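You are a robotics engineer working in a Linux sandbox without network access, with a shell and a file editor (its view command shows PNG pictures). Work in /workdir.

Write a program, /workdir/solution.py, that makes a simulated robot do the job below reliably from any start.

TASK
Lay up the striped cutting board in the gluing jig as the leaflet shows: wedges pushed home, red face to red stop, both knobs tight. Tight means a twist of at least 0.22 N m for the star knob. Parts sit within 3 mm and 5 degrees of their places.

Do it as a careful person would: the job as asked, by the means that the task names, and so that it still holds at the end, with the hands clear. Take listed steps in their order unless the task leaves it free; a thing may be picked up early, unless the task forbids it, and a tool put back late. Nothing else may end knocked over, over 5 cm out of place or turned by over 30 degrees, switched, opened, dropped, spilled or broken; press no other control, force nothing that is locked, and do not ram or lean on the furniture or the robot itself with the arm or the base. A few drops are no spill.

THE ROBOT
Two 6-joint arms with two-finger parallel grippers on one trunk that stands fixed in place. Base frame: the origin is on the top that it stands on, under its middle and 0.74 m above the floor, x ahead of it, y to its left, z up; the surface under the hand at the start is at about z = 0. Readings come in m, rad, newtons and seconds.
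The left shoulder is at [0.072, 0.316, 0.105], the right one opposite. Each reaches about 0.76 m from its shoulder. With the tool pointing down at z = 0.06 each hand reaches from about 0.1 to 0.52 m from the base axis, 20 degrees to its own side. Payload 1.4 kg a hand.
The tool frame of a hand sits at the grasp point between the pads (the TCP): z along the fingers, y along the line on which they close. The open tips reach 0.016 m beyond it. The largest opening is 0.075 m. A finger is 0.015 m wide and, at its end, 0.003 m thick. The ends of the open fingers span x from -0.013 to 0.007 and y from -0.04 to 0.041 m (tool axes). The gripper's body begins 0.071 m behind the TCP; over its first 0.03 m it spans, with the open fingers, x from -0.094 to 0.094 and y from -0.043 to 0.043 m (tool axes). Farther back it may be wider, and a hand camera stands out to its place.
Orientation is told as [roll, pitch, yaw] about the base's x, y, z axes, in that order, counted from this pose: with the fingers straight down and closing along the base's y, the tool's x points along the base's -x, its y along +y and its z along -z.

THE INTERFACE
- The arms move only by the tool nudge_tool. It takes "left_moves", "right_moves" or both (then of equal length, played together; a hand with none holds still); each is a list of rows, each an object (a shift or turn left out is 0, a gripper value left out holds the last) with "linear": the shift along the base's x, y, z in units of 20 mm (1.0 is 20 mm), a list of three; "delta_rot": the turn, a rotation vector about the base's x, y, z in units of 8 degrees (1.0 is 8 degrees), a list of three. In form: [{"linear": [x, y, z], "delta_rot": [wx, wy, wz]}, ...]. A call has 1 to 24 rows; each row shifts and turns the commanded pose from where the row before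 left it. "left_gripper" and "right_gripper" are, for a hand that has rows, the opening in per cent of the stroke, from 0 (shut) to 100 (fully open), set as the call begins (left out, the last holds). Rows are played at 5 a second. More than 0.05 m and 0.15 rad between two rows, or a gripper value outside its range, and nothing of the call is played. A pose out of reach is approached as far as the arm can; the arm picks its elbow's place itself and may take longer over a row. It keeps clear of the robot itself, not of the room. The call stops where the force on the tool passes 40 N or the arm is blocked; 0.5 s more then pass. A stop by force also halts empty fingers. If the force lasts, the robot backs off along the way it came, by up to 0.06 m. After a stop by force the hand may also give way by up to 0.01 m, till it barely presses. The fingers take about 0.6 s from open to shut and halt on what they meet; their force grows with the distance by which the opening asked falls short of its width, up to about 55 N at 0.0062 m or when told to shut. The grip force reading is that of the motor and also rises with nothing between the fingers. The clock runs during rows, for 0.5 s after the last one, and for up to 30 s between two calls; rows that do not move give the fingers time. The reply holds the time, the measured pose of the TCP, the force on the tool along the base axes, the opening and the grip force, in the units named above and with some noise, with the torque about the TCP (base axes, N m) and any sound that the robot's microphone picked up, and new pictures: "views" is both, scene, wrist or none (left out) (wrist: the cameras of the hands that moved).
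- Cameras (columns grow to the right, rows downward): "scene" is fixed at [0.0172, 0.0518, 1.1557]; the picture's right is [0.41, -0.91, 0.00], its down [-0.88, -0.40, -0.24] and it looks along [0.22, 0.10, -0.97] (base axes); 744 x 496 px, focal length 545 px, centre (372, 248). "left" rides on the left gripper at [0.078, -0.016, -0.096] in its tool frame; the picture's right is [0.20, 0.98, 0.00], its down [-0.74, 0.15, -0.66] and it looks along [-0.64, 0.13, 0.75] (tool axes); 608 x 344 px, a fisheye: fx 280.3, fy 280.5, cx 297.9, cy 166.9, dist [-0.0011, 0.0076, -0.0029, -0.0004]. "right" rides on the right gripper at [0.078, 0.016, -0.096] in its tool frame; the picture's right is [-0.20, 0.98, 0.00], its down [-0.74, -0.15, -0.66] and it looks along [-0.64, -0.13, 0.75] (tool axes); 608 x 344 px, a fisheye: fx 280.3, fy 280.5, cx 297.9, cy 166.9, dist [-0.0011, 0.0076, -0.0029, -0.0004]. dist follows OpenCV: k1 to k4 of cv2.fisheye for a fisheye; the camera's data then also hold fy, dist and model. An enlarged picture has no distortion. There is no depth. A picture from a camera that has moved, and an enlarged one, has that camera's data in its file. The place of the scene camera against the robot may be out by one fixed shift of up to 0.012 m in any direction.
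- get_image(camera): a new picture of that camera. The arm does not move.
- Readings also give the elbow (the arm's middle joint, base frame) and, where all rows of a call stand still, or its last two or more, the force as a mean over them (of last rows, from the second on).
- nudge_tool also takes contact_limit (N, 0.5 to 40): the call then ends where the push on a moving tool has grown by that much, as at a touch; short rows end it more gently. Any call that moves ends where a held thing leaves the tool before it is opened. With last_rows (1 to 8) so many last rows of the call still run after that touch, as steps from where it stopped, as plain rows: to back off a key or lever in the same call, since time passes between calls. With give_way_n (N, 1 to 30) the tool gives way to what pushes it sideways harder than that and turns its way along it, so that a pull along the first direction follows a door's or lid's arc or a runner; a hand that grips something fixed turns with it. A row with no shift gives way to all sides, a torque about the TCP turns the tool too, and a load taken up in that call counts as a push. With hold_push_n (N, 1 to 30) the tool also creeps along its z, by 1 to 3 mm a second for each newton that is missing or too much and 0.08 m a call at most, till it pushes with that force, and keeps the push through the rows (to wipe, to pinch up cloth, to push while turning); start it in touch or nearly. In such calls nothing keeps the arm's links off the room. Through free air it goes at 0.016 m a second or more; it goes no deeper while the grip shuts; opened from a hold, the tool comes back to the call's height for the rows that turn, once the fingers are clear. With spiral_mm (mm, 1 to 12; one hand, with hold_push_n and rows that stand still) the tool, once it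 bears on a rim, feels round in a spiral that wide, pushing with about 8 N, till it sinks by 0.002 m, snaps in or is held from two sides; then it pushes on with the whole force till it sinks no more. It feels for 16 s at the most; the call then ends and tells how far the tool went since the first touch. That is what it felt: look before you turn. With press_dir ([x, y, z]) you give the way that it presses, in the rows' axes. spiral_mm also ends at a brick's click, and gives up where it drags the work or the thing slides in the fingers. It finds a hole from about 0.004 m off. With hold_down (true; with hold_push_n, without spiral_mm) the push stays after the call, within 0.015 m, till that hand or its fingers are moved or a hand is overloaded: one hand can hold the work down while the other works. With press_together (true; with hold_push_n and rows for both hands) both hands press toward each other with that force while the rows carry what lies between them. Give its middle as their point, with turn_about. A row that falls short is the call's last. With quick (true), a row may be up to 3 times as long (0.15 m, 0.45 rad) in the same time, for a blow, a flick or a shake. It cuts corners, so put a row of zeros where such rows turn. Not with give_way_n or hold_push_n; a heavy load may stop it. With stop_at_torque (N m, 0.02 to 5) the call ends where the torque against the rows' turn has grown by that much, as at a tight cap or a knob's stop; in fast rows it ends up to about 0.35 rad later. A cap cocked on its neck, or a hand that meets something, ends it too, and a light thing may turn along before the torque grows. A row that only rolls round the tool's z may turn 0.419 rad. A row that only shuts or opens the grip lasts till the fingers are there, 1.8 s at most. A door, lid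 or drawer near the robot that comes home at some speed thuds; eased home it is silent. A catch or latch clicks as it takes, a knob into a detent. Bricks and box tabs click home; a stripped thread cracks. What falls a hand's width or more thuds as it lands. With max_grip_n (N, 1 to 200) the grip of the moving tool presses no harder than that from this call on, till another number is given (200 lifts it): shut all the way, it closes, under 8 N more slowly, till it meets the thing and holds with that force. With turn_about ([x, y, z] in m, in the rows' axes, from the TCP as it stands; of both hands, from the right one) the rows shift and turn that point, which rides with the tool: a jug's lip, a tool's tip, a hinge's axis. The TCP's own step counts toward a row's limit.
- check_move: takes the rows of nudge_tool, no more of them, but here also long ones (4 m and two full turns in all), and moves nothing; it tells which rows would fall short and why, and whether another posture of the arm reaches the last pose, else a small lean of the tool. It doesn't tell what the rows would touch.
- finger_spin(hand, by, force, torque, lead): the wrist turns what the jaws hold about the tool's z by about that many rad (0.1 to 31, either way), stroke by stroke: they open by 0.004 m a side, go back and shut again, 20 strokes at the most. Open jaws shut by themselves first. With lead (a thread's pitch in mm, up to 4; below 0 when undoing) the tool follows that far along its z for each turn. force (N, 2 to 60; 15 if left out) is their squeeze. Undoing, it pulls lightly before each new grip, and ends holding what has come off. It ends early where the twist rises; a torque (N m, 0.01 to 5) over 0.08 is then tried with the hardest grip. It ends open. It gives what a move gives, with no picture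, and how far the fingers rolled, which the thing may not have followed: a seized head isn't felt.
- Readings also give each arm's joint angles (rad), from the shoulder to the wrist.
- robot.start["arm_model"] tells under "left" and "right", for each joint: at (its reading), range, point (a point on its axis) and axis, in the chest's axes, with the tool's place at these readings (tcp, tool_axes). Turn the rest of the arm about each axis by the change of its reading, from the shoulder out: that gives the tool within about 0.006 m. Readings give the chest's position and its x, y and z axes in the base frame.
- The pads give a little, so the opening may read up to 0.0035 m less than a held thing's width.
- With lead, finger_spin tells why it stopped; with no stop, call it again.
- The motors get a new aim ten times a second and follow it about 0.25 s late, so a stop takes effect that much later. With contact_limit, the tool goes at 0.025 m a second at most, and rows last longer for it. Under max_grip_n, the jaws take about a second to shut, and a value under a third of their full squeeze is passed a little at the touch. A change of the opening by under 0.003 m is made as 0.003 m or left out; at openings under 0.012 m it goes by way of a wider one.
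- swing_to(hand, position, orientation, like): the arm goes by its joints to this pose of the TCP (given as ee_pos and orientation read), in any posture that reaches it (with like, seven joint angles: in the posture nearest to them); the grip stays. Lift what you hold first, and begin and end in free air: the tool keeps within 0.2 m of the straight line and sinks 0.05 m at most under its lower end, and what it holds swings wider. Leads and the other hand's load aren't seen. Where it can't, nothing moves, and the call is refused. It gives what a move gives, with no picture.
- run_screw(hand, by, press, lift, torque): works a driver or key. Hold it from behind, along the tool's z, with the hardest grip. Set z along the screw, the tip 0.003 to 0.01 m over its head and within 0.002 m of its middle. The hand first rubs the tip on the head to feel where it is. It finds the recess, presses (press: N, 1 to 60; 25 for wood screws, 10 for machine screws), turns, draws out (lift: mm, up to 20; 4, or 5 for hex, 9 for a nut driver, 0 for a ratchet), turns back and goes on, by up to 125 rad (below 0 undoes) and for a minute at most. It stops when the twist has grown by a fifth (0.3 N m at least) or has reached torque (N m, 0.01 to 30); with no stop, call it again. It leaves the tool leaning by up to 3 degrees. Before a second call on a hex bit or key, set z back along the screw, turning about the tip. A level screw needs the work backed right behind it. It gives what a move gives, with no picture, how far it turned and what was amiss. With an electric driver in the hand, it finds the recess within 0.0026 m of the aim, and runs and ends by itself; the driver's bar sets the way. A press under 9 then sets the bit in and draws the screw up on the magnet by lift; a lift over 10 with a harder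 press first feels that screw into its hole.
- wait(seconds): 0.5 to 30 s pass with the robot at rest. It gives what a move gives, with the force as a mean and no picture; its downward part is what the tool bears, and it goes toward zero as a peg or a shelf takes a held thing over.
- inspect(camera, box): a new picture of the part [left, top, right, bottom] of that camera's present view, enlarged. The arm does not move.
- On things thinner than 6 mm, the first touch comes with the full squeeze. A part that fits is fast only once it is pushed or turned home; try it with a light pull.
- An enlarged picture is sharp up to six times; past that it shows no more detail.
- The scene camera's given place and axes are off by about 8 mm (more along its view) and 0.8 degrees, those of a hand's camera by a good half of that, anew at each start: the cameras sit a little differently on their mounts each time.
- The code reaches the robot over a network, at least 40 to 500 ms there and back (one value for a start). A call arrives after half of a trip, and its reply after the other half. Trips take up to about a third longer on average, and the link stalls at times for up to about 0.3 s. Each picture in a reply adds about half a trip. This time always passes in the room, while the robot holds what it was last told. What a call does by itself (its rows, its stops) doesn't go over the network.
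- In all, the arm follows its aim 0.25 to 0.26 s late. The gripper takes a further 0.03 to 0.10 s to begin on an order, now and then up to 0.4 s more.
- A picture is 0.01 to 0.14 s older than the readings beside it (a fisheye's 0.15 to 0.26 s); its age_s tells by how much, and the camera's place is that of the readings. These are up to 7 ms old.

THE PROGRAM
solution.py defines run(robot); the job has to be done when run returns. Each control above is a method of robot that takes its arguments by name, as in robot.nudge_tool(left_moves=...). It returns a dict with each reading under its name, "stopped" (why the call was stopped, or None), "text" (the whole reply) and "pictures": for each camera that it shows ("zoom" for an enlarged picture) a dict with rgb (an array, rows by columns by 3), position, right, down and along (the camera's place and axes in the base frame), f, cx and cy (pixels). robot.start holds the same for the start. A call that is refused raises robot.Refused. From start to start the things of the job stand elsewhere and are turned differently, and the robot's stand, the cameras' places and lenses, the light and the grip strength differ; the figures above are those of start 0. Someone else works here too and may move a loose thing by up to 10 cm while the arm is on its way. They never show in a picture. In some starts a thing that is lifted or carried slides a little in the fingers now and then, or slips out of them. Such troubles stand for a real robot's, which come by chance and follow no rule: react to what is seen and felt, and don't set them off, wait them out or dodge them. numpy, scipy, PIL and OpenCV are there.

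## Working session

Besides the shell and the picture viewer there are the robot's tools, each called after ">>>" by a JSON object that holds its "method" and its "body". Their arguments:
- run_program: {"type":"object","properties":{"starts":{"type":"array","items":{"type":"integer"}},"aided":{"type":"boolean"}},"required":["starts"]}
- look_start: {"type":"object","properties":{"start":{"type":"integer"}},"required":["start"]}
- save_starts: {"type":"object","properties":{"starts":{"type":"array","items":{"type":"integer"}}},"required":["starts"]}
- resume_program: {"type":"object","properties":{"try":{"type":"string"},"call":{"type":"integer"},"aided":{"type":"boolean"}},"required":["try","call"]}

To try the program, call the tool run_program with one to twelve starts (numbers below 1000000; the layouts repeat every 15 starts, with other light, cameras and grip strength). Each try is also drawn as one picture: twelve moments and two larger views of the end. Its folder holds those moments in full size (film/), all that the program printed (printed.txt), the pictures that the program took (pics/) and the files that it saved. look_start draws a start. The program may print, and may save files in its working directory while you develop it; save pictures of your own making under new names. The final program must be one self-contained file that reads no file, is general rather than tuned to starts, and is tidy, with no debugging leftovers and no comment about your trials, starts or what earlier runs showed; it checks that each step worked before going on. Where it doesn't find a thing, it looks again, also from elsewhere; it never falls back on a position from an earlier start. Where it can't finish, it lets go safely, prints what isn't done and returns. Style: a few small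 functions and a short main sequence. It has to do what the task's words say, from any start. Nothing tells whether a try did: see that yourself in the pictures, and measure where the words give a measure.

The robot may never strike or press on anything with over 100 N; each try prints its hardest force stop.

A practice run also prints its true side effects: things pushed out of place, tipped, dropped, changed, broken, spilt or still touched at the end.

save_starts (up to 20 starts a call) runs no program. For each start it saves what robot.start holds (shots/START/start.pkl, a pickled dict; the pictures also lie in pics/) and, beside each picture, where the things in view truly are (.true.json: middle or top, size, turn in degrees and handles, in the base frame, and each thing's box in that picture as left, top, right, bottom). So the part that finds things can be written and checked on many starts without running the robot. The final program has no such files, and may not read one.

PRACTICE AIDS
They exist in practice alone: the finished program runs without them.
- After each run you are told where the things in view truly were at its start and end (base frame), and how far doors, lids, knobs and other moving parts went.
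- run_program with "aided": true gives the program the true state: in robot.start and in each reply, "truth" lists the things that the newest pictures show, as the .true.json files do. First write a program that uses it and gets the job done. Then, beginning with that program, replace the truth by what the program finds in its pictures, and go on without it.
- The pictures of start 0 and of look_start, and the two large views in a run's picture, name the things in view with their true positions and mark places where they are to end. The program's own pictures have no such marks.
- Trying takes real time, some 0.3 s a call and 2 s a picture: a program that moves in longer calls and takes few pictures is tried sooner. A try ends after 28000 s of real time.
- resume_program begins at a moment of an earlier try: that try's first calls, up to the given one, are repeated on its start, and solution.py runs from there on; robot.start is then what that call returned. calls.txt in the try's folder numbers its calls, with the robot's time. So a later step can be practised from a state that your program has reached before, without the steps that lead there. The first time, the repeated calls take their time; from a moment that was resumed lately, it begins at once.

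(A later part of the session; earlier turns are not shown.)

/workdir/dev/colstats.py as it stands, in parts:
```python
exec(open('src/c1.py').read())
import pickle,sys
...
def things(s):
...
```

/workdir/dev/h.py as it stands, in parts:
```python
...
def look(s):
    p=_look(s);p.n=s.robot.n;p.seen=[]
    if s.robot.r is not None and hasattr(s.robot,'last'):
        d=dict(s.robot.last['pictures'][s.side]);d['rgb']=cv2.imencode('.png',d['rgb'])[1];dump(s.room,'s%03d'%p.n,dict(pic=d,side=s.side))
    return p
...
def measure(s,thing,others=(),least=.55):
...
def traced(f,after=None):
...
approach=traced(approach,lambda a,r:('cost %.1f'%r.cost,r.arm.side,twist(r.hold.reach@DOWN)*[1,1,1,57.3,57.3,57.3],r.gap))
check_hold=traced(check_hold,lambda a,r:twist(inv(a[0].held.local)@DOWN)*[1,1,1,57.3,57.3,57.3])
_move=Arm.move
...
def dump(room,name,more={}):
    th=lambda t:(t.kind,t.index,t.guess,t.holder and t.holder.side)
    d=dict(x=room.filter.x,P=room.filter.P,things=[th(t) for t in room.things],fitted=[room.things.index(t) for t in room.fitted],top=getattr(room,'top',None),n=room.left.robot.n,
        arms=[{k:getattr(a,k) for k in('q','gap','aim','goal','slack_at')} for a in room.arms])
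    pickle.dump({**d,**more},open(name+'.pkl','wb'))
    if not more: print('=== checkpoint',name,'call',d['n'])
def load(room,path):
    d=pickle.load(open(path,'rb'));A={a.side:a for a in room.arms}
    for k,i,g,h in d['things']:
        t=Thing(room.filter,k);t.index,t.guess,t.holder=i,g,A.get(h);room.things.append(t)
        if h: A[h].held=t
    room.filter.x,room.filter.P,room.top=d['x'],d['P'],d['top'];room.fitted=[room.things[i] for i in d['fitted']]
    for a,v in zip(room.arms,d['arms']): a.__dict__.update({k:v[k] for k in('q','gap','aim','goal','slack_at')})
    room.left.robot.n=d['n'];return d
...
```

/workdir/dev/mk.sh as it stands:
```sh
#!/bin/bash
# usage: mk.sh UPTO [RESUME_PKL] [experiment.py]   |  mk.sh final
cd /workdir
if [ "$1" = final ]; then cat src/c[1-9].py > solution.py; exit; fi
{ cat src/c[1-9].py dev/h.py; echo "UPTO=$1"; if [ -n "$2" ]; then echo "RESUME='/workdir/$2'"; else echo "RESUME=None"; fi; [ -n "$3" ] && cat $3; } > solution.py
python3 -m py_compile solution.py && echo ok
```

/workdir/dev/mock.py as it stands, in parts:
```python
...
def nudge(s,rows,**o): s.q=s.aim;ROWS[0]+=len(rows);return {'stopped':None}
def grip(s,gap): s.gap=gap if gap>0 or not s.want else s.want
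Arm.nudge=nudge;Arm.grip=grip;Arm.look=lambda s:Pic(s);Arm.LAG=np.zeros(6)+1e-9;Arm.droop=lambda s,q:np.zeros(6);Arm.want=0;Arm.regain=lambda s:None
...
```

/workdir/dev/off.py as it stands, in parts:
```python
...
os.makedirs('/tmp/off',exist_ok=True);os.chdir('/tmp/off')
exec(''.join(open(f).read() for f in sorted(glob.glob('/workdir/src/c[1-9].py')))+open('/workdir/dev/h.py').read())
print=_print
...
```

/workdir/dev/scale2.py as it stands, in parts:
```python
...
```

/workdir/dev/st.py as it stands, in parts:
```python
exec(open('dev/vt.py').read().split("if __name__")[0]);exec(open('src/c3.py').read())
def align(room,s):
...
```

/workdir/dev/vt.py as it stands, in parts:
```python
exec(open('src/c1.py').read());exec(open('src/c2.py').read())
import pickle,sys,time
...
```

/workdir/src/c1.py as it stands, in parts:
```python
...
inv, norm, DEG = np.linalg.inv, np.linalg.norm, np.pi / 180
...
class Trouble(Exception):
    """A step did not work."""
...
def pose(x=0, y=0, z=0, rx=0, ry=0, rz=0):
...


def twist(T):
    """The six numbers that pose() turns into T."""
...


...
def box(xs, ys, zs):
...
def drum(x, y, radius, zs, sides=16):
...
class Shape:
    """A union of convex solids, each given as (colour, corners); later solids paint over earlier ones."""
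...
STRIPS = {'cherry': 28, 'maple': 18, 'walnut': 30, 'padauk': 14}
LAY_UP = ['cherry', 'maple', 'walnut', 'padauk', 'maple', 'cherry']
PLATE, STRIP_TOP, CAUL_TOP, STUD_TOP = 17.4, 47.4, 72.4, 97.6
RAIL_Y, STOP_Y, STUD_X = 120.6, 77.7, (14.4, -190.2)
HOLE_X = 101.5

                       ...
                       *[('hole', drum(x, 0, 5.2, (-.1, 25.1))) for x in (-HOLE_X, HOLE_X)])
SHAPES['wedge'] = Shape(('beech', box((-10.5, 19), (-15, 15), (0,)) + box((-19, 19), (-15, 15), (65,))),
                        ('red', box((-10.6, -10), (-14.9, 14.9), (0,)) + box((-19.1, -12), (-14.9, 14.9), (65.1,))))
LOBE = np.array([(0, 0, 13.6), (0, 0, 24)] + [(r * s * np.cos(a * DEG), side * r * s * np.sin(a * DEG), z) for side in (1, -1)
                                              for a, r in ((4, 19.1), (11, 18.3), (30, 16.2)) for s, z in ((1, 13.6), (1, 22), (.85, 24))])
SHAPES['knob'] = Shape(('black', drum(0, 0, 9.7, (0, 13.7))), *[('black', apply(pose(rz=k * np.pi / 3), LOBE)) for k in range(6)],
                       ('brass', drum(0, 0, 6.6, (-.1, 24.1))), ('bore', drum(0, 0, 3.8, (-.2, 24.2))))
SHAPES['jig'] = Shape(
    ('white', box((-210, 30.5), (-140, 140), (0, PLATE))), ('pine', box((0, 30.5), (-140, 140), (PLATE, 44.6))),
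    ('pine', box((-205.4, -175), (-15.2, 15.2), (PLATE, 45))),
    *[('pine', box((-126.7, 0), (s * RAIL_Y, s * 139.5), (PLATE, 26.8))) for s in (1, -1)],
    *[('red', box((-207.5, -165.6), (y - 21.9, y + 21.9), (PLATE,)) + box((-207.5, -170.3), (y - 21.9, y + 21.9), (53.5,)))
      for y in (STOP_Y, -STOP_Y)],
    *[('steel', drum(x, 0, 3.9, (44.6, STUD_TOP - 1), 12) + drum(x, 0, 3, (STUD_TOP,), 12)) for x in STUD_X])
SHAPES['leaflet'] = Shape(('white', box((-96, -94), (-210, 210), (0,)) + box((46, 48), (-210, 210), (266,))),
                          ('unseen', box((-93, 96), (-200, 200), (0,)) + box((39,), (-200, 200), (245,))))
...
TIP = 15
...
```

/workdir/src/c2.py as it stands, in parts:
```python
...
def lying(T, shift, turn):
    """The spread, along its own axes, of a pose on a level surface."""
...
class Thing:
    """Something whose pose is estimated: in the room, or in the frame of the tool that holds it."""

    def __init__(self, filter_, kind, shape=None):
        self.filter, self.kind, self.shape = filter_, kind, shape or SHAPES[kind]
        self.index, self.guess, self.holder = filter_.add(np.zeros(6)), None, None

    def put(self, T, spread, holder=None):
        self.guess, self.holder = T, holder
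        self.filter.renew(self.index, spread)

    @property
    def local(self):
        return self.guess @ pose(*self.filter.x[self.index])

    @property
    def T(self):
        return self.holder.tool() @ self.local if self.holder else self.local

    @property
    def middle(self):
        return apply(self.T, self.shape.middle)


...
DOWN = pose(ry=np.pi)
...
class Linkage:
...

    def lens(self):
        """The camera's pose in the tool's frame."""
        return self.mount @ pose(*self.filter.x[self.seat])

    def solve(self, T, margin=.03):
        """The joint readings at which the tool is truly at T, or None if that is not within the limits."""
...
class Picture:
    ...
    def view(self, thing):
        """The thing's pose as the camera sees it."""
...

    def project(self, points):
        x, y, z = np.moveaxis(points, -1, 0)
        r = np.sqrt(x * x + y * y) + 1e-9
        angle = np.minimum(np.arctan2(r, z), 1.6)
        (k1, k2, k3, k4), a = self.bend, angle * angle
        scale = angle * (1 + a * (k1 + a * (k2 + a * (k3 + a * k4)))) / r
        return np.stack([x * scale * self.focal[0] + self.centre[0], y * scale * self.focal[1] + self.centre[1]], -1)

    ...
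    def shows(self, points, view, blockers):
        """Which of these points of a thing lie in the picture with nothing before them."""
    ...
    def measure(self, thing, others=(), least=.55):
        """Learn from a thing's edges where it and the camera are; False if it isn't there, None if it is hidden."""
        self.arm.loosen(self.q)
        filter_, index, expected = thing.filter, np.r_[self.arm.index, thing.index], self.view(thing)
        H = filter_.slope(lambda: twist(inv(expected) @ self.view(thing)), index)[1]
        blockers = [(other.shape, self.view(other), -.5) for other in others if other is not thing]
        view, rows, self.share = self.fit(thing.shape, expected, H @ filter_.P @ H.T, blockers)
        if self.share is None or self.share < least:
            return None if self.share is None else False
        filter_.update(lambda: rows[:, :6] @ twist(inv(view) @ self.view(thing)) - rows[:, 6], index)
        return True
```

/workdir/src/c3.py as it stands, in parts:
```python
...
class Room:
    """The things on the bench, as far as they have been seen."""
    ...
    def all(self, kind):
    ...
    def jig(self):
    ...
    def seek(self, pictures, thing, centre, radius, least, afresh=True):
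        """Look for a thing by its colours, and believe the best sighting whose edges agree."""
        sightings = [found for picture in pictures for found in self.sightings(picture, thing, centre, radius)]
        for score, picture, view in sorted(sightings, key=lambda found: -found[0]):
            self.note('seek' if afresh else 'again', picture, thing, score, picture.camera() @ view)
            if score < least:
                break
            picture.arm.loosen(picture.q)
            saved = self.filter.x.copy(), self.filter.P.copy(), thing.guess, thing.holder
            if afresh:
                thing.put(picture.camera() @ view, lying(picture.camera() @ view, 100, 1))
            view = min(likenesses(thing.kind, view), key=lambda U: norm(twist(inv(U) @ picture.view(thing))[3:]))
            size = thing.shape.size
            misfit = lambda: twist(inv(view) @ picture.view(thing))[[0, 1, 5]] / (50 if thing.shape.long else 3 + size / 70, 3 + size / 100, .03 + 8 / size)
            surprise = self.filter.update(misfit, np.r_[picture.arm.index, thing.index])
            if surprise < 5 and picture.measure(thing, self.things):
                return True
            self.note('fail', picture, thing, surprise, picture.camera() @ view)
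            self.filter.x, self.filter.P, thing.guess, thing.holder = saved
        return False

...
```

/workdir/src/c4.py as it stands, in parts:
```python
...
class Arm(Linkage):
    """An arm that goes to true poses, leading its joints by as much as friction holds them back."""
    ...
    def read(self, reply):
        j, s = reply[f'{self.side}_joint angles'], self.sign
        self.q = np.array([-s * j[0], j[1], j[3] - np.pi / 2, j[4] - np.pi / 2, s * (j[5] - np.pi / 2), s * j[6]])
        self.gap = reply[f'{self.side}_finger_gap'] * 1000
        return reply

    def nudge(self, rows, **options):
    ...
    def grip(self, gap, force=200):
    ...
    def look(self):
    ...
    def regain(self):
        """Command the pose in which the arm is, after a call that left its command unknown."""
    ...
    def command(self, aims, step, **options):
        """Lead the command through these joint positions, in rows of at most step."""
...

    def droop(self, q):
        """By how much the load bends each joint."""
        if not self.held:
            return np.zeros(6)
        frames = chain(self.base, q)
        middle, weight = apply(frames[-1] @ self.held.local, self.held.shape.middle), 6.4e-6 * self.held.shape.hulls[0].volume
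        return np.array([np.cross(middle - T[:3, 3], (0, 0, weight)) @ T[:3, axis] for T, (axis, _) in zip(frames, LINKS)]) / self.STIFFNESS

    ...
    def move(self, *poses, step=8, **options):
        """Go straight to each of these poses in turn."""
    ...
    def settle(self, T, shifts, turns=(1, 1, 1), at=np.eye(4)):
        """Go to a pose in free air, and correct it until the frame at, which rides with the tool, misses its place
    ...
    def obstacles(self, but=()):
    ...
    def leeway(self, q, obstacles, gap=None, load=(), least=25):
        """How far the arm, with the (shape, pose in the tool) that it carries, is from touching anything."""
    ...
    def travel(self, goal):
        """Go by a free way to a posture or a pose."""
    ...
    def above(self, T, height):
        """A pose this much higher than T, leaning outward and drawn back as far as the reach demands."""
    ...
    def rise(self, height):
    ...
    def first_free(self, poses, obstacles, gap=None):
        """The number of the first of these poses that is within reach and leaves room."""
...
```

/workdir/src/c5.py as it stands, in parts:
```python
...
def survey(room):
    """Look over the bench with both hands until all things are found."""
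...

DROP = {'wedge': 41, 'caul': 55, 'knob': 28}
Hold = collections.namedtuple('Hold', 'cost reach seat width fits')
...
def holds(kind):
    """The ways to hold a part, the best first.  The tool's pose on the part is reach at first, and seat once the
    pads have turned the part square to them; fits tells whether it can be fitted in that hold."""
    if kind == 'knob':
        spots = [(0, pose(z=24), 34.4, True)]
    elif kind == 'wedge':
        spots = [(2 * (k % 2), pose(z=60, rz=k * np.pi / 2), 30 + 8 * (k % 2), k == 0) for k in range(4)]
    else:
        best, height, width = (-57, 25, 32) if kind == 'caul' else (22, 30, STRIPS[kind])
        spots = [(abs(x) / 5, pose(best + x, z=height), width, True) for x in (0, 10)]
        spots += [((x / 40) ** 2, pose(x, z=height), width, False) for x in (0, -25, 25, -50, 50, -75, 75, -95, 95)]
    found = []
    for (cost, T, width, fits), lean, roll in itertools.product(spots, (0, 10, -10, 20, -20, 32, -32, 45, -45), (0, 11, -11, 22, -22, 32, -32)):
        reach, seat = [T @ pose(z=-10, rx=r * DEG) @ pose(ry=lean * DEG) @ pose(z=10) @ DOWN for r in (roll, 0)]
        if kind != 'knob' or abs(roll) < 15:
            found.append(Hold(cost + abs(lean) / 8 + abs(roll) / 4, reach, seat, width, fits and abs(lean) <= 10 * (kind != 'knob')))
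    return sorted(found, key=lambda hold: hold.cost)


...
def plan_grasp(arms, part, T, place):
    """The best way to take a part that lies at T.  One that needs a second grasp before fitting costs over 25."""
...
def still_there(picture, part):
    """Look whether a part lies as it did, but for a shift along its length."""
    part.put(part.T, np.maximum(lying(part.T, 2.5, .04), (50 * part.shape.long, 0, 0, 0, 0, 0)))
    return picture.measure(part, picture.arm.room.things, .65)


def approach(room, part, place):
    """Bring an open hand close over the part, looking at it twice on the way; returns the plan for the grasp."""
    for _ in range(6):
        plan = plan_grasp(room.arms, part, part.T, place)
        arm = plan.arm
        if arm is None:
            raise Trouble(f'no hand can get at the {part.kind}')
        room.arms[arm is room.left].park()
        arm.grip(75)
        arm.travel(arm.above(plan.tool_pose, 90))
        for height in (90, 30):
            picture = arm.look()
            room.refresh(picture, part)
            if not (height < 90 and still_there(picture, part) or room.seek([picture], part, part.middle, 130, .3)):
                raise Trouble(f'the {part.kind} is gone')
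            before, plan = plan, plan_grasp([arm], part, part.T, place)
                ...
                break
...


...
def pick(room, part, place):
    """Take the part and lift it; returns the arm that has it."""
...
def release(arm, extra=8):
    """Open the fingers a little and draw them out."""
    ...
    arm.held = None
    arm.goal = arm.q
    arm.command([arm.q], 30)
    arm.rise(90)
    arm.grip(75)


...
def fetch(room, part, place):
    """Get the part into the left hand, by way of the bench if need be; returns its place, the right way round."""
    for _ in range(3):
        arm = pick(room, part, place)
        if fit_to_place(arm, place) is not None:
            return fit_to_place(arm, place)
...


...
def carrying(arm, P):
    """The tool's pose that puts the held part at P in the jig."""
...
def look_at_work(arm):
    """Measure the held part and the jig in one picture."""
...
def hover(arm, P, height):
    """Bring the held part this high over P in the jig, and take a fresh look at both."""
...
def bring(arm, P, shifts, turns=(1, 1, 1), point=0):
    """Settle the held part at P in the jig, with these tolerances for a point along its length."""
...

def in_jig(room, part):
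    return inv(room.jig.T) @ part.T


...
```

```bash
cd /workdir && python3 - <<'E'
s=open('src/c1.py').read()
s=s.replace("PLATE, STRIP_TOP, CAUL_TOP, STUD_TOP = 17.4, 47.4, 72.4, 97.6\nRAIL_Y, STOP_Y, STUD_X = 120.6, 77.7, (14.4, -190.2)\nHOLE_X = 101.5",
"PLATE, STRIP_TOP, CAUL_TOP, STUD_TOP = 18, 48, 73, 100\nRAIL_Y, STOP_Y, STUD_X, HOLE_X = 120.7, 78, (14.7, -188.3), 101.5")
s=s.replace("((4, 19.1), (11, 18.3), (30, 16.2))","((4, 19.6), (11, 18.8), (30, 16.6))").replace("drum(0, 0, 9.7, (0, 13.7))","drum(0, 0, 9.9, (0, 13.7))").replace("drum(0, 0, 6.6, (-.1","drum(0, 0, 6.8, (-.1").replace("drum(0, 0, 3.8, (-.2","drum(0, 0, 3.9, (-.2")
a=s.index("SHAPES['jig']");b=s.index("SHAPES['leaflet']")
s=s[:a]+'''SHAPES['jig'] = Shape(
    ('white', box((-208, 29.7), (-140, 140), (1, PLATE))), ('pine', box((0, 29.7), (-140, 140), (PLATE, 46.4))),
    ('pine', box((-203.8, -174), (-15.5, 15.5), (PLATE, 46.2))),
    *[('pine', box((-125.6, 0), (s * RAIL_Y, s * 139.8), (PLATE, 28))) for s in (1, -1)],
    *[('red', box((-206, -164.6), (y - 22, y + 22), (PLATE,)) + box((-206, -169.1), (y - 22, y + 22), (54.5,)))
      for y in (STOP_Y, -STOP_Y)],
    *[('steel', drum(x, 0, 4, (46, STUD_TOP - 1), 12) + drum(x, 0, 3, (STUD_TOP,), 12)) for x in STUD_X])
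'''+s[b:]
s=s.replace("box((-10.5, 19), (-15, 15), (0,))","box((-10.9, 19), (-15, 15), (0,))").replace("box((-10.6, -10), (-14.9","box((-11, -10), (-14.9")
open('src/c1.py','w').write(s)
E
export OMP_NUM_THREADS=1; python3 dev/scale2.py knob 017_start0 019_start0 02[0-3]_start0 | grep -v measure | cut -c16- & python3 dev/bundle.py jig 01[789]_start0 02[0-3]_start0 > dev/o1; wait; paste -sd'|' dev/o1;  python3 dev/bundle.py wedge 01[789]_start0 02[0-3]_start0;  python3 dev/bundle.py caul 01[789]_start0 02[0-3]_start0
```

```text
276.pkl  share 0.90 range 236.1 ratio 1.001 elev 51
446.pkl  share 0.86 range 225.8 ratio 0.999 elev 67
447.pkl  share 0.89 range 225.7 ratio 0.997 elev 67
450.pkl  share 1.00 range 147.7 ratio 0.987 elev 85
450.pkl  share 0.95 range 197.7 ratio 1.001 elev 48
446.pkl  share 0.86 range 223.7 ratio 0.993 elev 67
448.pkl  share 0.85 range 169.5 ratio 1.001 elev 60
448.pkl  share 0.95 range 251.0 ratio 0.995 elev 36
454.pkl held share 0.95 range 143.2 ratio 1.024 elev 53
456.pkl held share 0.93 range 142.1 ratio 1.019 elev 52
466.pkl  share 0.81 range 217.8 ratio 1.003 elev 70
468.pkl  share 0.84 range 158.8 ratio 0.998 elev 59
474.pkl held share 0.93 range 135.6 ratio 0.996 elev 53
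478.pkl held share 0.92 range 130.9 ratio 1.040 elev 51
27 pictures|inliers 0.817 -> 0.841|pine 15 0 -1 0 0 : -0.05 (0.14)|pine 15 0 0 0 -1 : 0.85 (0.26)|pine 15 0 0 0 1 : -0.05 (0.11)|pine 15 0 0 1 0 : -0.10 (0.07)|pine 15 0 1 0 0 : 0.04 (0.15)|pine 189 0 -1 0 0 : 0.16 (0.06)|pine 189 0 0 0 -1 : -0.44 (0.21)|pine 189 0 0 0 1 : -0.43 (0.12)|pine 189 0 0 1 0 : 0.28 (0.04)|pine 189 0 1 0 0 : -0.30 (0.07)|pine 63 130 -1 0 0 : -0.05 (0.09)|pine 63 130 0 -1 0 : -0.26 (0.14)|pine 63 130 0 0 -1 : 0.11 (0.14)|pine 63 130 0 0 1 : -0.16 (0.11)|pine 63 130 0 1 0 : 0.24 (0.06)|red 186 78 -1 0 0 : 0.04 (0.04)|red 186 78 0 -1 0 : -0.09 (0.04)|red 186 78 0 0 -1 : -0.32 (0.12)|red 186 78 0 0 1 : -0.22 (0.07)|red 186 78 0 1 0 : 0.12 (0.05)|red 186 78 0.99 0 0.12 : 0.06 (0.05)|steel r : 0.03 (0.02)|steel z : 0.26 (0.08)|steel -188 x : 0.14 (0.06)|steel -188 y : -0.10 (0.06)|steel 15 x : -0.10 (0.17)|steel 15 y : -0.16 (0.12)|white 89 0 -1 0 0 : 0.01 (0.05)|white 89 0 0 0 -1 : -0.49 (0.21)|white 89 0 0 0 1 : -0.18 (0.09)|white 89 0 0 1 0 : 0.10 (0.05)|white 89 0 1 0 0 : -0.20 (0.31)
41 pictures
inliers 0.841 -> 0.929
beech 2 0 -0.99 0 -0.12 : 0.13 (0.05)
beech 2 0 0 0 -1 : -0.68 (0.18)
beech 2 0 0 0 1 : -0.27 (0.08)
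beech 2 0 0 1 0 : 0.07 (0.02)
beech 2 0 1 0 0 : 0.09 (0.07)
red 13 0 -0.99 0 -0.12 : 0.15 (0.04)
red 13 0 0 0 -1 : -0.93 (0.22)
red 13 0 0 0 1 : -0.34 (0.08)
red 13 0 0 1 0 : 0.05 (0.03)
red 13 0 1 0 0.03 : 1.05 (0.05)
30 pictures
inliers 0.922 -> 0.939
hole r : -0.16 (0.02)
hole z : 0.24 (0.08)
hole -102 x : -0.37 (0.07)
hole -102 y : 0.11 (0.06)
hole 101 x : 0.21 (0.11)
hole 101 y : 0.06 (0.07)
oak 0 0 -1 0 0 : 0.22 (0.07)
oak 0 0 0 0 -1 : -0.67 (0.18)
oak 0 0 0 0 1 : 0.28 (0.08)
oak 0 0 0 1 0 : -0.17 (0.04)
oak 0 0 1 0 0 : 0.29 (0.11)
```

```bash
cd /workdir && mkdir -p dev/old && cp -r src dev/old/src_a && python3 - <<'E'
import re
def sub(f,a,b):
    s=open(f).read();assert a in s,(f,a);open(f,'w').write(s.replace(a,b))
sub('src/c1.py',"box((-19.1, -12), (-14.9, 14.9), (65.1,))","box((-19.1, -11), (-14.9, 14.9), (64.9,))")
sub('src/c1.py',"box((-19, 19), (-15, 15), (65,))","box((-19, 19), (-15, 15), (64.8,))")
sub('src/c2.py','in the room, or in the frame of the tool that holds it."""','in the room, or in the frame of the arm or the jig that holds it."""')
sub('src/c2.py',"return self.holder.tool() @ self.local if self.holder else self.local","return self.holder.T @ self.local if self.holder else self.local")
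sub('src/c2.py','''    def lens(self):''','''    T = property(tool)

    def lens(self):''')
sub('src/c2.py','''    def project(self, points):''','''    def unknowns(self, thing):
        """The filter's unknowns on which the view of a thing depends."""
        return np.unique(np.r_[self.arm.index, thing.index, (thing.holder or thing).index])

    def project(self, points):''')
sub('src/c2.py',"thing.filter, np.r_[self.arm.index, thing.index], self.view(thing)","thing.filter, self.unknowns(thing), self.view(thing)")
sub('src/c3.py',"np.r_[picture.arm.index, thing.index]","picture.unknowns(thing)")
sub('src/c4.py','''    def droop(self, q):''','''    def relax(self):
        """Stop pressing on whatever the hand touches."""
        self.goal = self.q
        self.command([self.q], 30)

    def droop(self, q):''')
sub('src/c4.py','''        self.gap = reply[f'{self.side}_finger_gap'] * 1000
''','''        self.gap, self.moment = reply[f'{self.side}_finger_gap'] * 1000, reply[f'{self.side}_moment'][2]
''')
s=open('src/c5.py').read()
s=s.replace("DROP = {'wedge': 41, 'caul': 55, 'knob': 28}","DROP = {'wedge': 32, 'caul': 58, 'knob': 36}")
s=s.replace("spots = [(0, pose(z=24), 34.4, True)]","spots = [(0, pose(z=24), 37.2, True)]")
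s=s.replace("fits and abs(lean) <= 10 * (kind != 'knob')","fits and abs(lean) <= (32 if kind == 'knob' else 10)")
s=s.replace('''    arm.goal = arm.q
    arm.command([arm.q], 30)
''','''    arm.relax()
''')
s=s.replace('''    part.put(part.T, np.maximum(lying(part.T, 2.5, .04), (50 * part.shape.long, 0, 0, 0, 0, 0)))
''','''    spread = (3, 3, 3, .03, .03, .03) if part.holder else lying(part.T, 2.5, .04)
    part.put(part.local, np.maximum(spread, (50 * part.shape.long, 0, 0, 0, 0, 0)), part.holder)
''')
s=s.replace("if not (height < 90 and still_there(picture, part) or","if not ((height < 90 or part.holder) and still_there(picture, part) or")
s=s.replace('''        arm = pick(room, part, place)
''','''        arm = part.holder if part.holder in room.arms else pick(room, part, place)
''')
a=s.index("def in_jig(room, part):")
s=s[:a]+'''def expect(arm, P, most):
    """Make sure that the held part has come down to P, rather than landed on something."""
    if (arm.T - carrying(arm, P))[2, 3] > most:
        raise Trouble(f'the {arm.held.kind} has caught on something')


def misplacement(picture, part, place, spread):
    """Measure how far a part lies from a place in the jig, along that place's axes."""
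    room = picture.arm.room
    picture.measure(room.jig, room.things, .4)
    part.put(place, spread, room.jig)
    if not picture.measure(part, room.things):
        raise Trouble(f'the {part.kind} is not where it was put')
    return twist(inv(place) @ part.local)


def inspect(room, part, place, spread):
    """Look at a part in the jig from close by; returns how far it lies from this place."""
    arm = room.left
    turn = np.arctan2(*arm.T[1::-1, 0])
    views = [arm.above(pose(*part.middle, rz=turn + more) @ pose(-back) @ DOWN, 100)
             for back in ((80, 40, 0) if part.shape.long else (20, 0)) for more in (np.pi, 0, 2.5, -2.5)]
    arm.travel(views[arm.first_free(views, arm.obstacles())])
    return misplacement(arm.look(), part, place, spread)


def demand(part, miss, shift=2.8, turn=3):
    if norm(miss[:3]) > shift or norm(miss[3:]) > turn * DEG:
        raise Trouble(f'the {part.kind} lies {norm(miss[:3]):.1f} mm and {norm(miss[3:]) / DEG:.1f} degrees off its place')


def push_strip(room, strip, place):
    """Push a strip toward the fence with the side of the shut fingers, low enough not to tip it."""
    arm, width = room.left, STRIPS[strip.kind]
    start, end = strip.local[0, 3] - width / 2 - 8, place[0, 3] - width / 2 + 7
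    tips = [lambda x, y=y, lean=lean, turn=turn: room.jig.T @ pose(x, y * np.sign(turn), PLATE + 7, ry=-lean * DEG) @ pose(z=TIP, rz=turn) @ DOWN
            for y, lean in ((0, 10), (10, 10), (21, 10), (21, 6), (21, 2)) for turn in np.array([1, -1]) * np.sign(arm.q[5]) * np.pi / 2]
    tip = tips[arm.first_free([tip(start) for tip in tips], arm.obstacles([strip]), 0)]
    arm.grip(0)
    arm.travel(arm.above(tip(start), 75))
    arm.settle(pose(z=30) @ tip(start), (2, 2, 1.5), at=pose(z=TIP))
    arm.move(tip(start), tip(end), step=4)
    arm.move(tip(end - 15))
    arm.rise(80)
    arm.grip(75)


def lay_strip(room, strip, place):
    """Lower one end between the rails, slide it up to its rail, lower the other end, and close the gap."""
    arm, place = room.left, fetch(room, strip, place)
    tilted = lambda inset, height, tilt: pose(-9) @ place @ pose(120 - inset, 0, height, ry=tilt * DEG) @ pose(-120)
    hover(arm, tilted(7, 12, 5), 21)
    bring(arm, tilted(7, 12, 5), (2, 2, 2), (1, 1, .7))
    arm.move(*[carrying(arm, tilted(*way)) for way in ((7, 1, 5), (-8, 1, 5), (-7, -1, -1), (-1, -3, 0))], step=3)
    release(arm, 7)
    miss = inspect(room, strip, pose(-9) @ place, (20, 3, 4, .02, .04, .02))
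    demand(strip, miss * (0, 0, 1, 0, 1, 0), 2.8, 1.3)
    for _ in range(3):
        push_strip(room, strip, place)
        miss = inspect(room, strip, place, (1, 3, 2, .02, .02, .02))
        if abs(miss[1]) + 100 * abs(miss[5]) < 2.5:
            break
    demand(strip, miss)


def set_wedge(room, wedge, place):
    """Slide a wedge down the slope of its stop, and push it in until it is as deep as the leaflet shows."""
    arm, place = room.left, fetch(room, wedge, place)
    at = lambda x, z: pose(x, 0, z) @ place
    hover(arm, at(1, 31), 10)
    bring(arm, at(1, 31), (1, 1, 2))
    arm.move(*[carrying(arm, at(*way)) for way in ((1, 21.5), (-4, 21), (-3, 14), (-.5, 7))], step=3)
    expect(arm, at(0, 7), 6)
    look_at_work(arm)
    bring(arm, at(-.5, 7), (3, .5, 4), (.7, 2, 2))
    goal, jammed = carrying(arm, at(0, -5)), (.4, 2, 3, .02, .005, .005)
    for _ in range(4):
        arm.move(goal, step=3)
        arm.relax()
        held = wedge.local
        proud = misplacement(arm.look(), wedge, place, jammed)[2]
        print('proud', proud)
        wedge.put(held, np.zeros(6), arm)
        if proud < -.2:
            break
        goal = pose(z=-min(2.5 * (proud + 1), 6)) @ goal
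    release(arm, 16)
    demand(wedge, inspect(room, wedge, place, jammed), 3.2)


def lay_caul(room, caul, place):
    """Put the near hole over its stud, then swing the far hole over the other stud while lowering the caul."""
    arm, place = room.left, fetch(room, caul, place)
    over = lambda depth, tilt, swing=0: (place @ pose(-HOLE_X, 0, STUD_TOP - STRIP_TOP - depth, rz=swing * DEG)
                                         @ pose(ry=-tilt * DEG) @ pose(HOLE_X))
    hover(arm, over(-7, 1.5), 6)
    bring(arm, over(-5, 1.5), (.7, .7, 2), (1, .7, .4), -HOLE_X)
    arm.move(*[carrying(arm, over(*way)) for way in ((3, 1.5), (6, 1.5, 1.5), (9, 1.5, -1.5), (12, 1, 1), (15, 0))], step=3)
    expect(arm, over(15, 0), 7)
    for depth in (30, 53):
        arm.move(carrying(arm, over(depth, 0)), step=3)
        expect(arm, over(depth, 0), 8)
    release(arm, 16)
    demand(caul, inspect(room, caul, place, (1, 1, 3, .03, .02, .01)))


def onto_stud(room, knob, place):
    """Lower a knob over its stud, feeling for the bore if need be, until it rests on the thread."""
    arm, place = room.left, fetch(room, knob, place)
    over = lambda height: pose(z=STUD_TOP - CAUL_TOP + height) @ place
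    hover(arm, over(7), 6)
    bring(arm, over(5), (.6, .6, 2), (1, 1, 5))
    arm.move(carrying(arm, over(-6)), step=2)
    print('knob at', twist(inv(over(0)) @ inv(room.jig.T) @ knob.T))
    if (arm.T - carrying(arm, over(-6)))[2, 3] > 3:
        arm.nudge([{}] * 5, hold_push_n=5, spiral_mm=5, press_dir=[0, 0, -1])
        arm.regain()
        print('knob at', twist(inv(over(0)) @ inv(room.jig.T) @ knob.T))
        expect(arm, over(0), -3)
    arm.move(carrying(arm, over(-20)), step=3)
    expect(arm, over(-20), 6)
    arm.grip(54)
    arm.held = None
    knob.put(over(-20), (1, 1, 3, .02, .02, .05), room.jig)


def tighten(room, knob, place):
    """Turn a knob clockwise, stroke by stroke, until it has turned on some way against a firm twist."""
    arm, firm = room.left, 0
    tool = lambda lean, turn: room.jig.T @ place @ pose(z=14, rz=turn * DEG) @ pose(ry=lean * DEG) @ pose(z=10) @ DOWN
    fits = lambda T: arm.solve(T, .08) is not None and arm.leeway(arm.solve(T), arm.obstacles([knob]), 54) > 3
    ways = [(lean, first, last) for first, last in ((60, -60), (60, 0), (0, -60)) for lean in (0, -10, 10, -20, -32)
            if all(fits(tool(lean, turn)) for turn in range(last, first + 1, 30))]
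    if not ways:
        raise Trouble('there is no room to turn the knob')
    lean, first, last = ways[0]
    print('way', ways[0])
    for _ in range(3300 // (first - last)):
        arm.move(tool(lean, first + 2), tool(lean, first), step=30)
        arm.grip(0)
        turn = first
        while turn > last and firm < 3:
            turn = max(turn - (10 if arm.moment > .25 or firm else 20 if turn == first else 50), last)
            arm.move(pose(z=-1) @ tool(lean, turn), step=30)
            firm = firm + 1 if arm.moment > .36 else 0
            print('   turn', turn, arm.moment, arm.gap, (arm.aim - arm.q)[5] / DEG)
        arm.relax()
        arm.grip(54)
        if firm >= 3:
            return
    raise Trouble('the knob does not get tight')


def screw_on(room, knob, place):
    outward = (inv(room.jig.T @ place) @ room.left.base)[:2, 3] * -1
    place = place @ pose(rz=np.arctan2(outward[1], outward[0]))
    onto_stud(room, knob, place)
    tighten(room, knob, place)
    turned = pose(rz=np.arctan2(*(inv(room.jig.T @ place) @ room.left.T)[1::-1, 1]) - np.pi / 2)
    room.left.rise(80)
    room.left.grip(75)
    demand(knob, inspect(room, knob, place @ turned, (.3, .3, 3, .005, .005, .1))[:3].tolist() + [0, 0, 0])


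def places():
    """Each part's kind, its place in the jig and how it is fitted, in the leaflet's order."""
    widths = np.array([STRIPS[wood] for wood in LAY_UP])
    return ([(wood, pose(x, 0, PLATE, rz=np.pi / 2), lay_strip) for wood, x in zip(LAY_UP, widths / 2 - np.cumsum(widths))]
            + [('wedge', pose(-155, y, PLATE + 12), set_wedge) for y in (STOP_Y, -STOP_Y)]
            + [('caul', pose(np.mean(STUD_X), 0, STRIP_TOP), lay_caul)]
            + [('knob', pose(x, 0, CAUL_TOP), screw_on) for x in STUD_X[::-1]])


def recover(room):
    """Bring the hands into a known state after a step has failed."""
    for arm in room.arms:
        if arm.held and arm.gap < 8:
            T = arm.held.T
            arm.held.put(pose(*T[:2, 3], rz=np.arctan2(T[1, 0], T[0, 0])), lying(pose(), 30, .5))
            arm.held = None
        if arm.gap < 70:
            arm.relax()
            if not arm.held:
                arm.grip(arm.gap + 10)
            arm.rise(60)


def fit(room, kind, place, method):
    for _ in range(4):
        loose = [part for part in room.all(kind) if part not in room.fitted]
        part = min(loose, key=lambda part: -1 if part.holder else plan_grasp(room.arms, part, part.T, place).cost)
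        try:
            method(room, part, place)
            return room.fitted.append(part)
        except Trouble as trouble:
            print(f'Trying again: {trouble}')
            recover(room)
    raise Trouble(f'the {kind} does not get into its place')


def run(robot):
    room = Room(robot)
    survey(room)
    for kind, place, method in places():
        fit(room, kind, place, method)
'''
open('src/c5.py','w').write(s)
s=open('dev/h.py').read()
s=s.replace("th=lambda t:(t.kind,t.index,t.guess,t.holder and t.holder.side)","th=lambda t:(t.kind,t.index,t.guess,t.holder and getattr(t.holder,'side','jig'))")
s=s.replace("t.index,t.guess,t.holder=i,g,A.get(h);room.things.append(t)\n        if h: A[h].held=t","t.index,t.guess,t.holder=i,g,room.jig if h=='jig' else A.get(h);room.things.append(t)\n        if h in A: A[h].held=t")
s=s.replace("dict(pic=d,side=s.side)","dict(pic=d,side=s.side,truth=s.robot.last.get('truth'))")
s=s.replace("check_hold=traced(","_mis=misplacement\ndef misplacement(pic,part,place,spread):\n    r=_mis(pic,part,place,spread);print('    OFF',part.kind,r*[1,1,1,57.3,57.3,57.3],truth_of(pic.arm,part));return r\ndef truth_of(arm,part):\n    c=[t for t in arm.robot.truth if part.kind in t['name']];t=min(c,key=lambda t:norm(np.array(t['centre'])*1000-part.middle)) if c else None\n    return t and ('true',t['centre'],t['yaw'],t['tilt'])\ncheck_hold=traced(")
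open('dev/h.py','w').write(s)
E
sed -i 's/^def grip(s,gap): s.gap=gap if gap>0 or not s.want else s.want/def grip(s,gap,f=0): s.gap=gap if gap>0 or not s.want else s.want/' dev/mock.py
cat > dev/mockx.py <<'E'
Arm.moment=property(lambda s:.5,lambda s,v:None)
def misplacement(pic,part,place,spread):
    part.put(place,spread,pic.arm.room.jig);return np.array([0,0,-.5,0,0,0])
print=lambda *a:OUT.append(str(a[1])) if a[0]=='way' else OUT.append(a[0]) if a[0].startswith('Try') else None
_tighten=tighten
def tighten(room,*a): _tighten(room,*a);room.left.want=0
E
dev/mall.sh
```

```text
0 15s rows 2512 chL0 maL0 waL0 paL0 maL28(-3,-19,0) maL2 chL0 weR27(0,0,0) weL2 weR28(1,0,15) weL0 caL0 knR26(0,0,0) knL3 (0, 60, -60) knR27(0,0,0) knL3 (0, 60, -60)
1 10s rows 2298 chL0 maL0 waR27(22,0,0) waL0 paL6(22,0,-21) maL0 chL0 weL4(-1,-9,10) weR30(-5,-32,0) weL2 caL5(-58,-9,10) knL0 (0, 60, -60) knR26(0,0,0) knL3 (-10, 60, -60)
2 8s rows 2219 chL0 maL0 waL2 paL0 maL4(33,9,0) chL2 weL26(1,0,15) weL1 weR28(-1,-9,0) weL0 caR27(0,0,0) caL1 knL0 (0, 60, -60) knL4(-5,-32,0) (0, 60, -60)
3 10s rows 2203 chL0 maL2 waL0 paL0 maL6(22,0,21) chL0 weL7(-1,-9,21) weL27(1,0,15) weL1 caL18(-58,-9,21) knR27(0,0,0) knL3 (0, 60, -60) knR27(0,0,0) knL3 (0, 60, -60)
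4 8s rows 2093 chL0 maL4(22,0,10) waL1 paL0 maL12(20,-9,-31) chL0 weR26(0,0,0) weL2 weR29(3,0,31) weL1 caL0 knL0 (0, 60, -60) knL1 (0, 60, -60)
5 8s rows 2147 chL0 maL0 waL0 paL0 maL4(20,-9,-10) chL0 weL1 weR28(1,0,15) weL2 caR26(0,0,0) caL1 knL1 (0, 60, -60) knL13(-5,-31,-10) (0, 60, -60)
6 7s rows 1859 chL0 maL0 waL0 paL2 maL0 chL4(20,-9,-10) weL0 weL28(0,-7,-7) weL1 caL0 knL1 (0, 60, -60) knL4(-5,-32,0) (0, 60, -60)
7 13s rows 2186 chL5(23,9,-10) maL0 waL0 paL0 maL36(-80,-31,-10) maL2 chL32(-7,-45,0) chL1 weL27(0,0,0) weL0 weR28(-1,0,15) weL1 caL1 knL0 (0, 60, -60) knL3 (-10, 60, -60)
8 11s rows 2259 chL0 maL0 waL0 paL0 maL13(20,-9,-31) chL1 weL24(0,0,0) weL26(1,0,15) weL1 caL0 knR27(0,0,0) knL2 (0, 60, -60) knR30(-5,-32,0) knL3 (0, 60, -60)
9 8s rows 2131 chL0 maL0 waL2 paL0 maL29(-5,-32,0) maL0 chL0 weL25(0,0,0) weL1 weR26(0,0,0) weL2 caL18(-58,-9,21) knL0 (0, 60, -60) knL4(-5,-32,0) (0, 60, -60)
10 8s rows 2109 chL0 maL0 waL1 paL0 maL1 chL0 weL1 weR26(0,0,0) weL2 caL2 knL0 (0, 60, -60) knR26(0,0,0) knL3 (0, 60, -60)
11 12s rows 2371 chL0 maL0 waL1 paL0 maL35(16,-31,-21) maL0 chL0 weL25(0,0,0) weL2 weR35(0,-35,-35) weL1 caL3 knL0 (0, 60, -60) knR28(1,9,0) knL3 (0, 60, -60)
12 10s rows 2277 chL0 maL0 waR26(22,0,0) waL2 paL0 maL1 chL0 weR27(0,0,0) weL1 weR29(-3,-19,0) weL2 caL0 knL0 (0, 60, -60) knL0 (0, 60, -60)
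13 7s rows 1957 chL0 maL3 waL0 paL0 maL6(22,0,21) chL0 weL7(-1,-9,21) weR26(0,0,0) weL1 caL0 knL0 (0, 60, -60) knL12(-5,-31,10) (0, 60, -60)
14 6s rows 1902 chL0 maL1 waL1 paL0 maL0 chL0 weL0 weR30(0,-17,0) weL0 caL5(-58,-9,-10) knL0 (0, 60, -60) knL4(-5,-32,0) (0, 60, -60)
```

```bash
cd /workdir && sed -i "s/'caul': 58, 'knob': 36}/'caul': 58, 'knob': 32}/" src/c5.py && dev/mk.sh 11 runs/017_start0/c6.pkl
```

```text
ok
```

>>> {"method": "resume_program", "body": {"try": "017_start0", "call": 269, "aided": true}}

```text
start 0: the program ran to its end; ended at 1122 s after 225 calls; force stops 0; side effects: cb knob0 is still touched; picture: runs/028_start0/film.png
truly, at the start (base frame, m): cherry strip middle [0.308, 0.511, 0.015], turned -74.0 degrees; maple strip middle [0.231, -0.075, 0.015], turned 96.0 degrees; walnut strip middle [0.142, 0.052, 0.015], turned -89.0 degrees; padauk strip middle [0.232, 0.544, 0.015], turned -91.0 degrees; maple strip middle [0.521, 0.519, 0.015], turned 179.0 degrees; cherry strip middle [0.188, 0.405, 0.015], turned 88.0 degrees; wedge middle [0.453, -0.183, 0.033], turned -151.0 degrees; wedge middle [0.409, -0.042, 0.033], turned 90.0 degrees; oak caul middle [0.334, -0.06, 0.013], turned 0.0 degrees; star knob middle [0.387, -0.244, 0.012], turned 105.0 degrees; star knob middle [0.495, -0.294, 0.012], turned -11.0 degrees; lid middle [0.637, -0.26, 0.088], turned -90.0 degrees; hand cleaner tub middle [0.637, -0.26, 0.045], turned -90.0 degrees
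truly, at the end (base frame, m): cherry strip middle [0.421, 0.229, 0.033], turned 90.0 degrees; maple strip middle [0.398, 0.231, 0.033], turned 90.0 degrees; walnut strip middle [0.374, 0.229, 0.033], turned -90.0 degrees; padauk strip middle [0.352, 0.23, 0.033], turned 90.0 degrees; maple strip middle [0.336, 0.231, 0.033], turned 90.0 degrees; cherry strip middle [0.313, 0.229, 0.033], turned -90.0 degrees; wedge middle [0.28, 0.308, 0.06], turned -90.0 degrees; wedge middle [0.28, 0.152, 0.06], turned -90.0 degrees; oak caul middle [0.347, 0.229, 0.061], turned 90.0 degrees; star knob middle [0.246, 0.224, 0.169], turned 98.0 degrees; star knob middle [0.495, -0.294, 0.012], turned -11.0 degrees; narrow rail middle [0.172, -0.691, 0.01], turned -89.0 degrees; wide rail middle [0.172, -0.774, 0.01], turned -91.0 degrees; leaflet middle [0.594, 0.2, 0.133], turned -95.0 degrees; narrow rail middle [0.172, -0.862, 0.01], turned -88.0 degrees
FAIL Trouble('the knob does not get into its place')
fitted 9 calls 494 cpu 22
```

```bash
cd /workdir; cat > dev/sum.sh <<'E'
#!/bin/bash
# sum.sh RUN... : key events
for r in "$@"; do echo "## $r $(tail -1 /workdir/runs/$r/printed.txt | cut -c1-100)"; grep -E "^=== fit|OFF|Trying|proud|knob at|^way|Error|^Trouble|TEXT \['|^< approach" /workdir/runs/$r/log.txt | sed 's/  */ /g;s/< approach cpu//;s/array//' | cut -c1-${W:-140}; done
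E
chmod +x dev/sum.sh; dev/sum.sh 028_start0
```

```text
## 028_start0 fitted 9 calls 494 cpu 22
=== fit wedge
 1.5 ('cost 26.7', 'right', ([ 0., 0., 60., 0., 0., 0.]), np.int64(58))
 1.1 ('cost 2.2', 'left', ([ 1.74, 0. , 59.85, 0. , 10. , 0. ]), np.int64(58))
 OFF wedge [ 0.19 0.12 0.4 0.16 0.03 -0.1 ] ('true', [0.28, 0.308, 0.062], -90.0, 1)
proud 0.4017746200739687
 OFF wedge [ 0.12 0.03 -0.32 0.13 0.02 -0.07] ('true', [0.28, 0.308, 0.061], -90.0, 1)
proud -0.3234055208505602
 OFF wedge [ 0.05 -0.48 -1.04 -0.61 -0.08 -0.14] ('true', [0.28, 0.308, 0.061], -90.0, 0)
=== fit wedge
 1.6 ('cost 27.6', 'right', ([ 1.74, -0. , 59.85, 15.69, -0. , 179.33]), np.int64(58))
 1.2 ('cost 0.8', 'left', ([ 0., 0., 60., 0., 0., 0.]), np.int64(58))
 OFF wedge [ 0.34 -0.38 0.75 -0.35 0.17 -0.08] ('true', [0.281, 0.152, 0.062], -90.0, 1)
proud 0.7538974076162503
 OFF wedge [ 0.38 -0.35 -0.7 -0.43 0.11 -0.09] ('true', [0.281, 0.152, 0.061], -90.0, 1)
proud -0.700481863312703
 OFF wedge [ 0.07 -0.56 -1.13 -0.5 -0.05 -0.14] ('true', [0.28, 0.152, 0.06], -90.0, 0)
=== fit caul
 2.9 ('cost 0.3', 'left', ([-57., 0., 25., 0., 0., 0.]), np.int64(60))
 OFF caul [-0.02 -1.07 -1.2 0.5 -0.3 -0.11] ('true', [0.347, 0.229, 0.061], 90.0, 0)
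=== fit knob
 0.9 ('cost 26.2', 'right', ([ 0., 0., 24., 0., 0., 0.]), np.float64(65.2))
Trying again: the knob is gone
 0.9 ('cost 2.6', 'left', ([ -3.42, 0. , 23.4 , 0. , -20. , 0. ]), np.float64(65.2))
knob at [ 0.26 -0.44 1.12 -0. -0.02 0. ]
 TEXT ['the left tool went since the first touch: [-0.0038, -0.0117, -0.0081]']
knob at [ 1.6 -13.9 -5.94 0.01 -0.03 -0. ]
Trying again: the knob has caught on something
knob at [-0.49 0.12 1.21 0.01 -0.02 -0. ]
 TEXT ['the left tool went since the first touch: [0.003, -0.0094, 0.0002]']
knob at [ 7.05 -8.38 2.09 0.04 -0.07 0.01]
Trying again: the knob has caught on something
knob at [-0.86 -0.13 1.06 -0.01 -0.01 -0. ]
 TEXT ['the left tool went since the first touch: [-0.0002, -0.0067, 0.0004]']
knob at [ 3.29 -6.84 2.04 0. -0.08 0. ]
Trying again: the knob has caught on something
```

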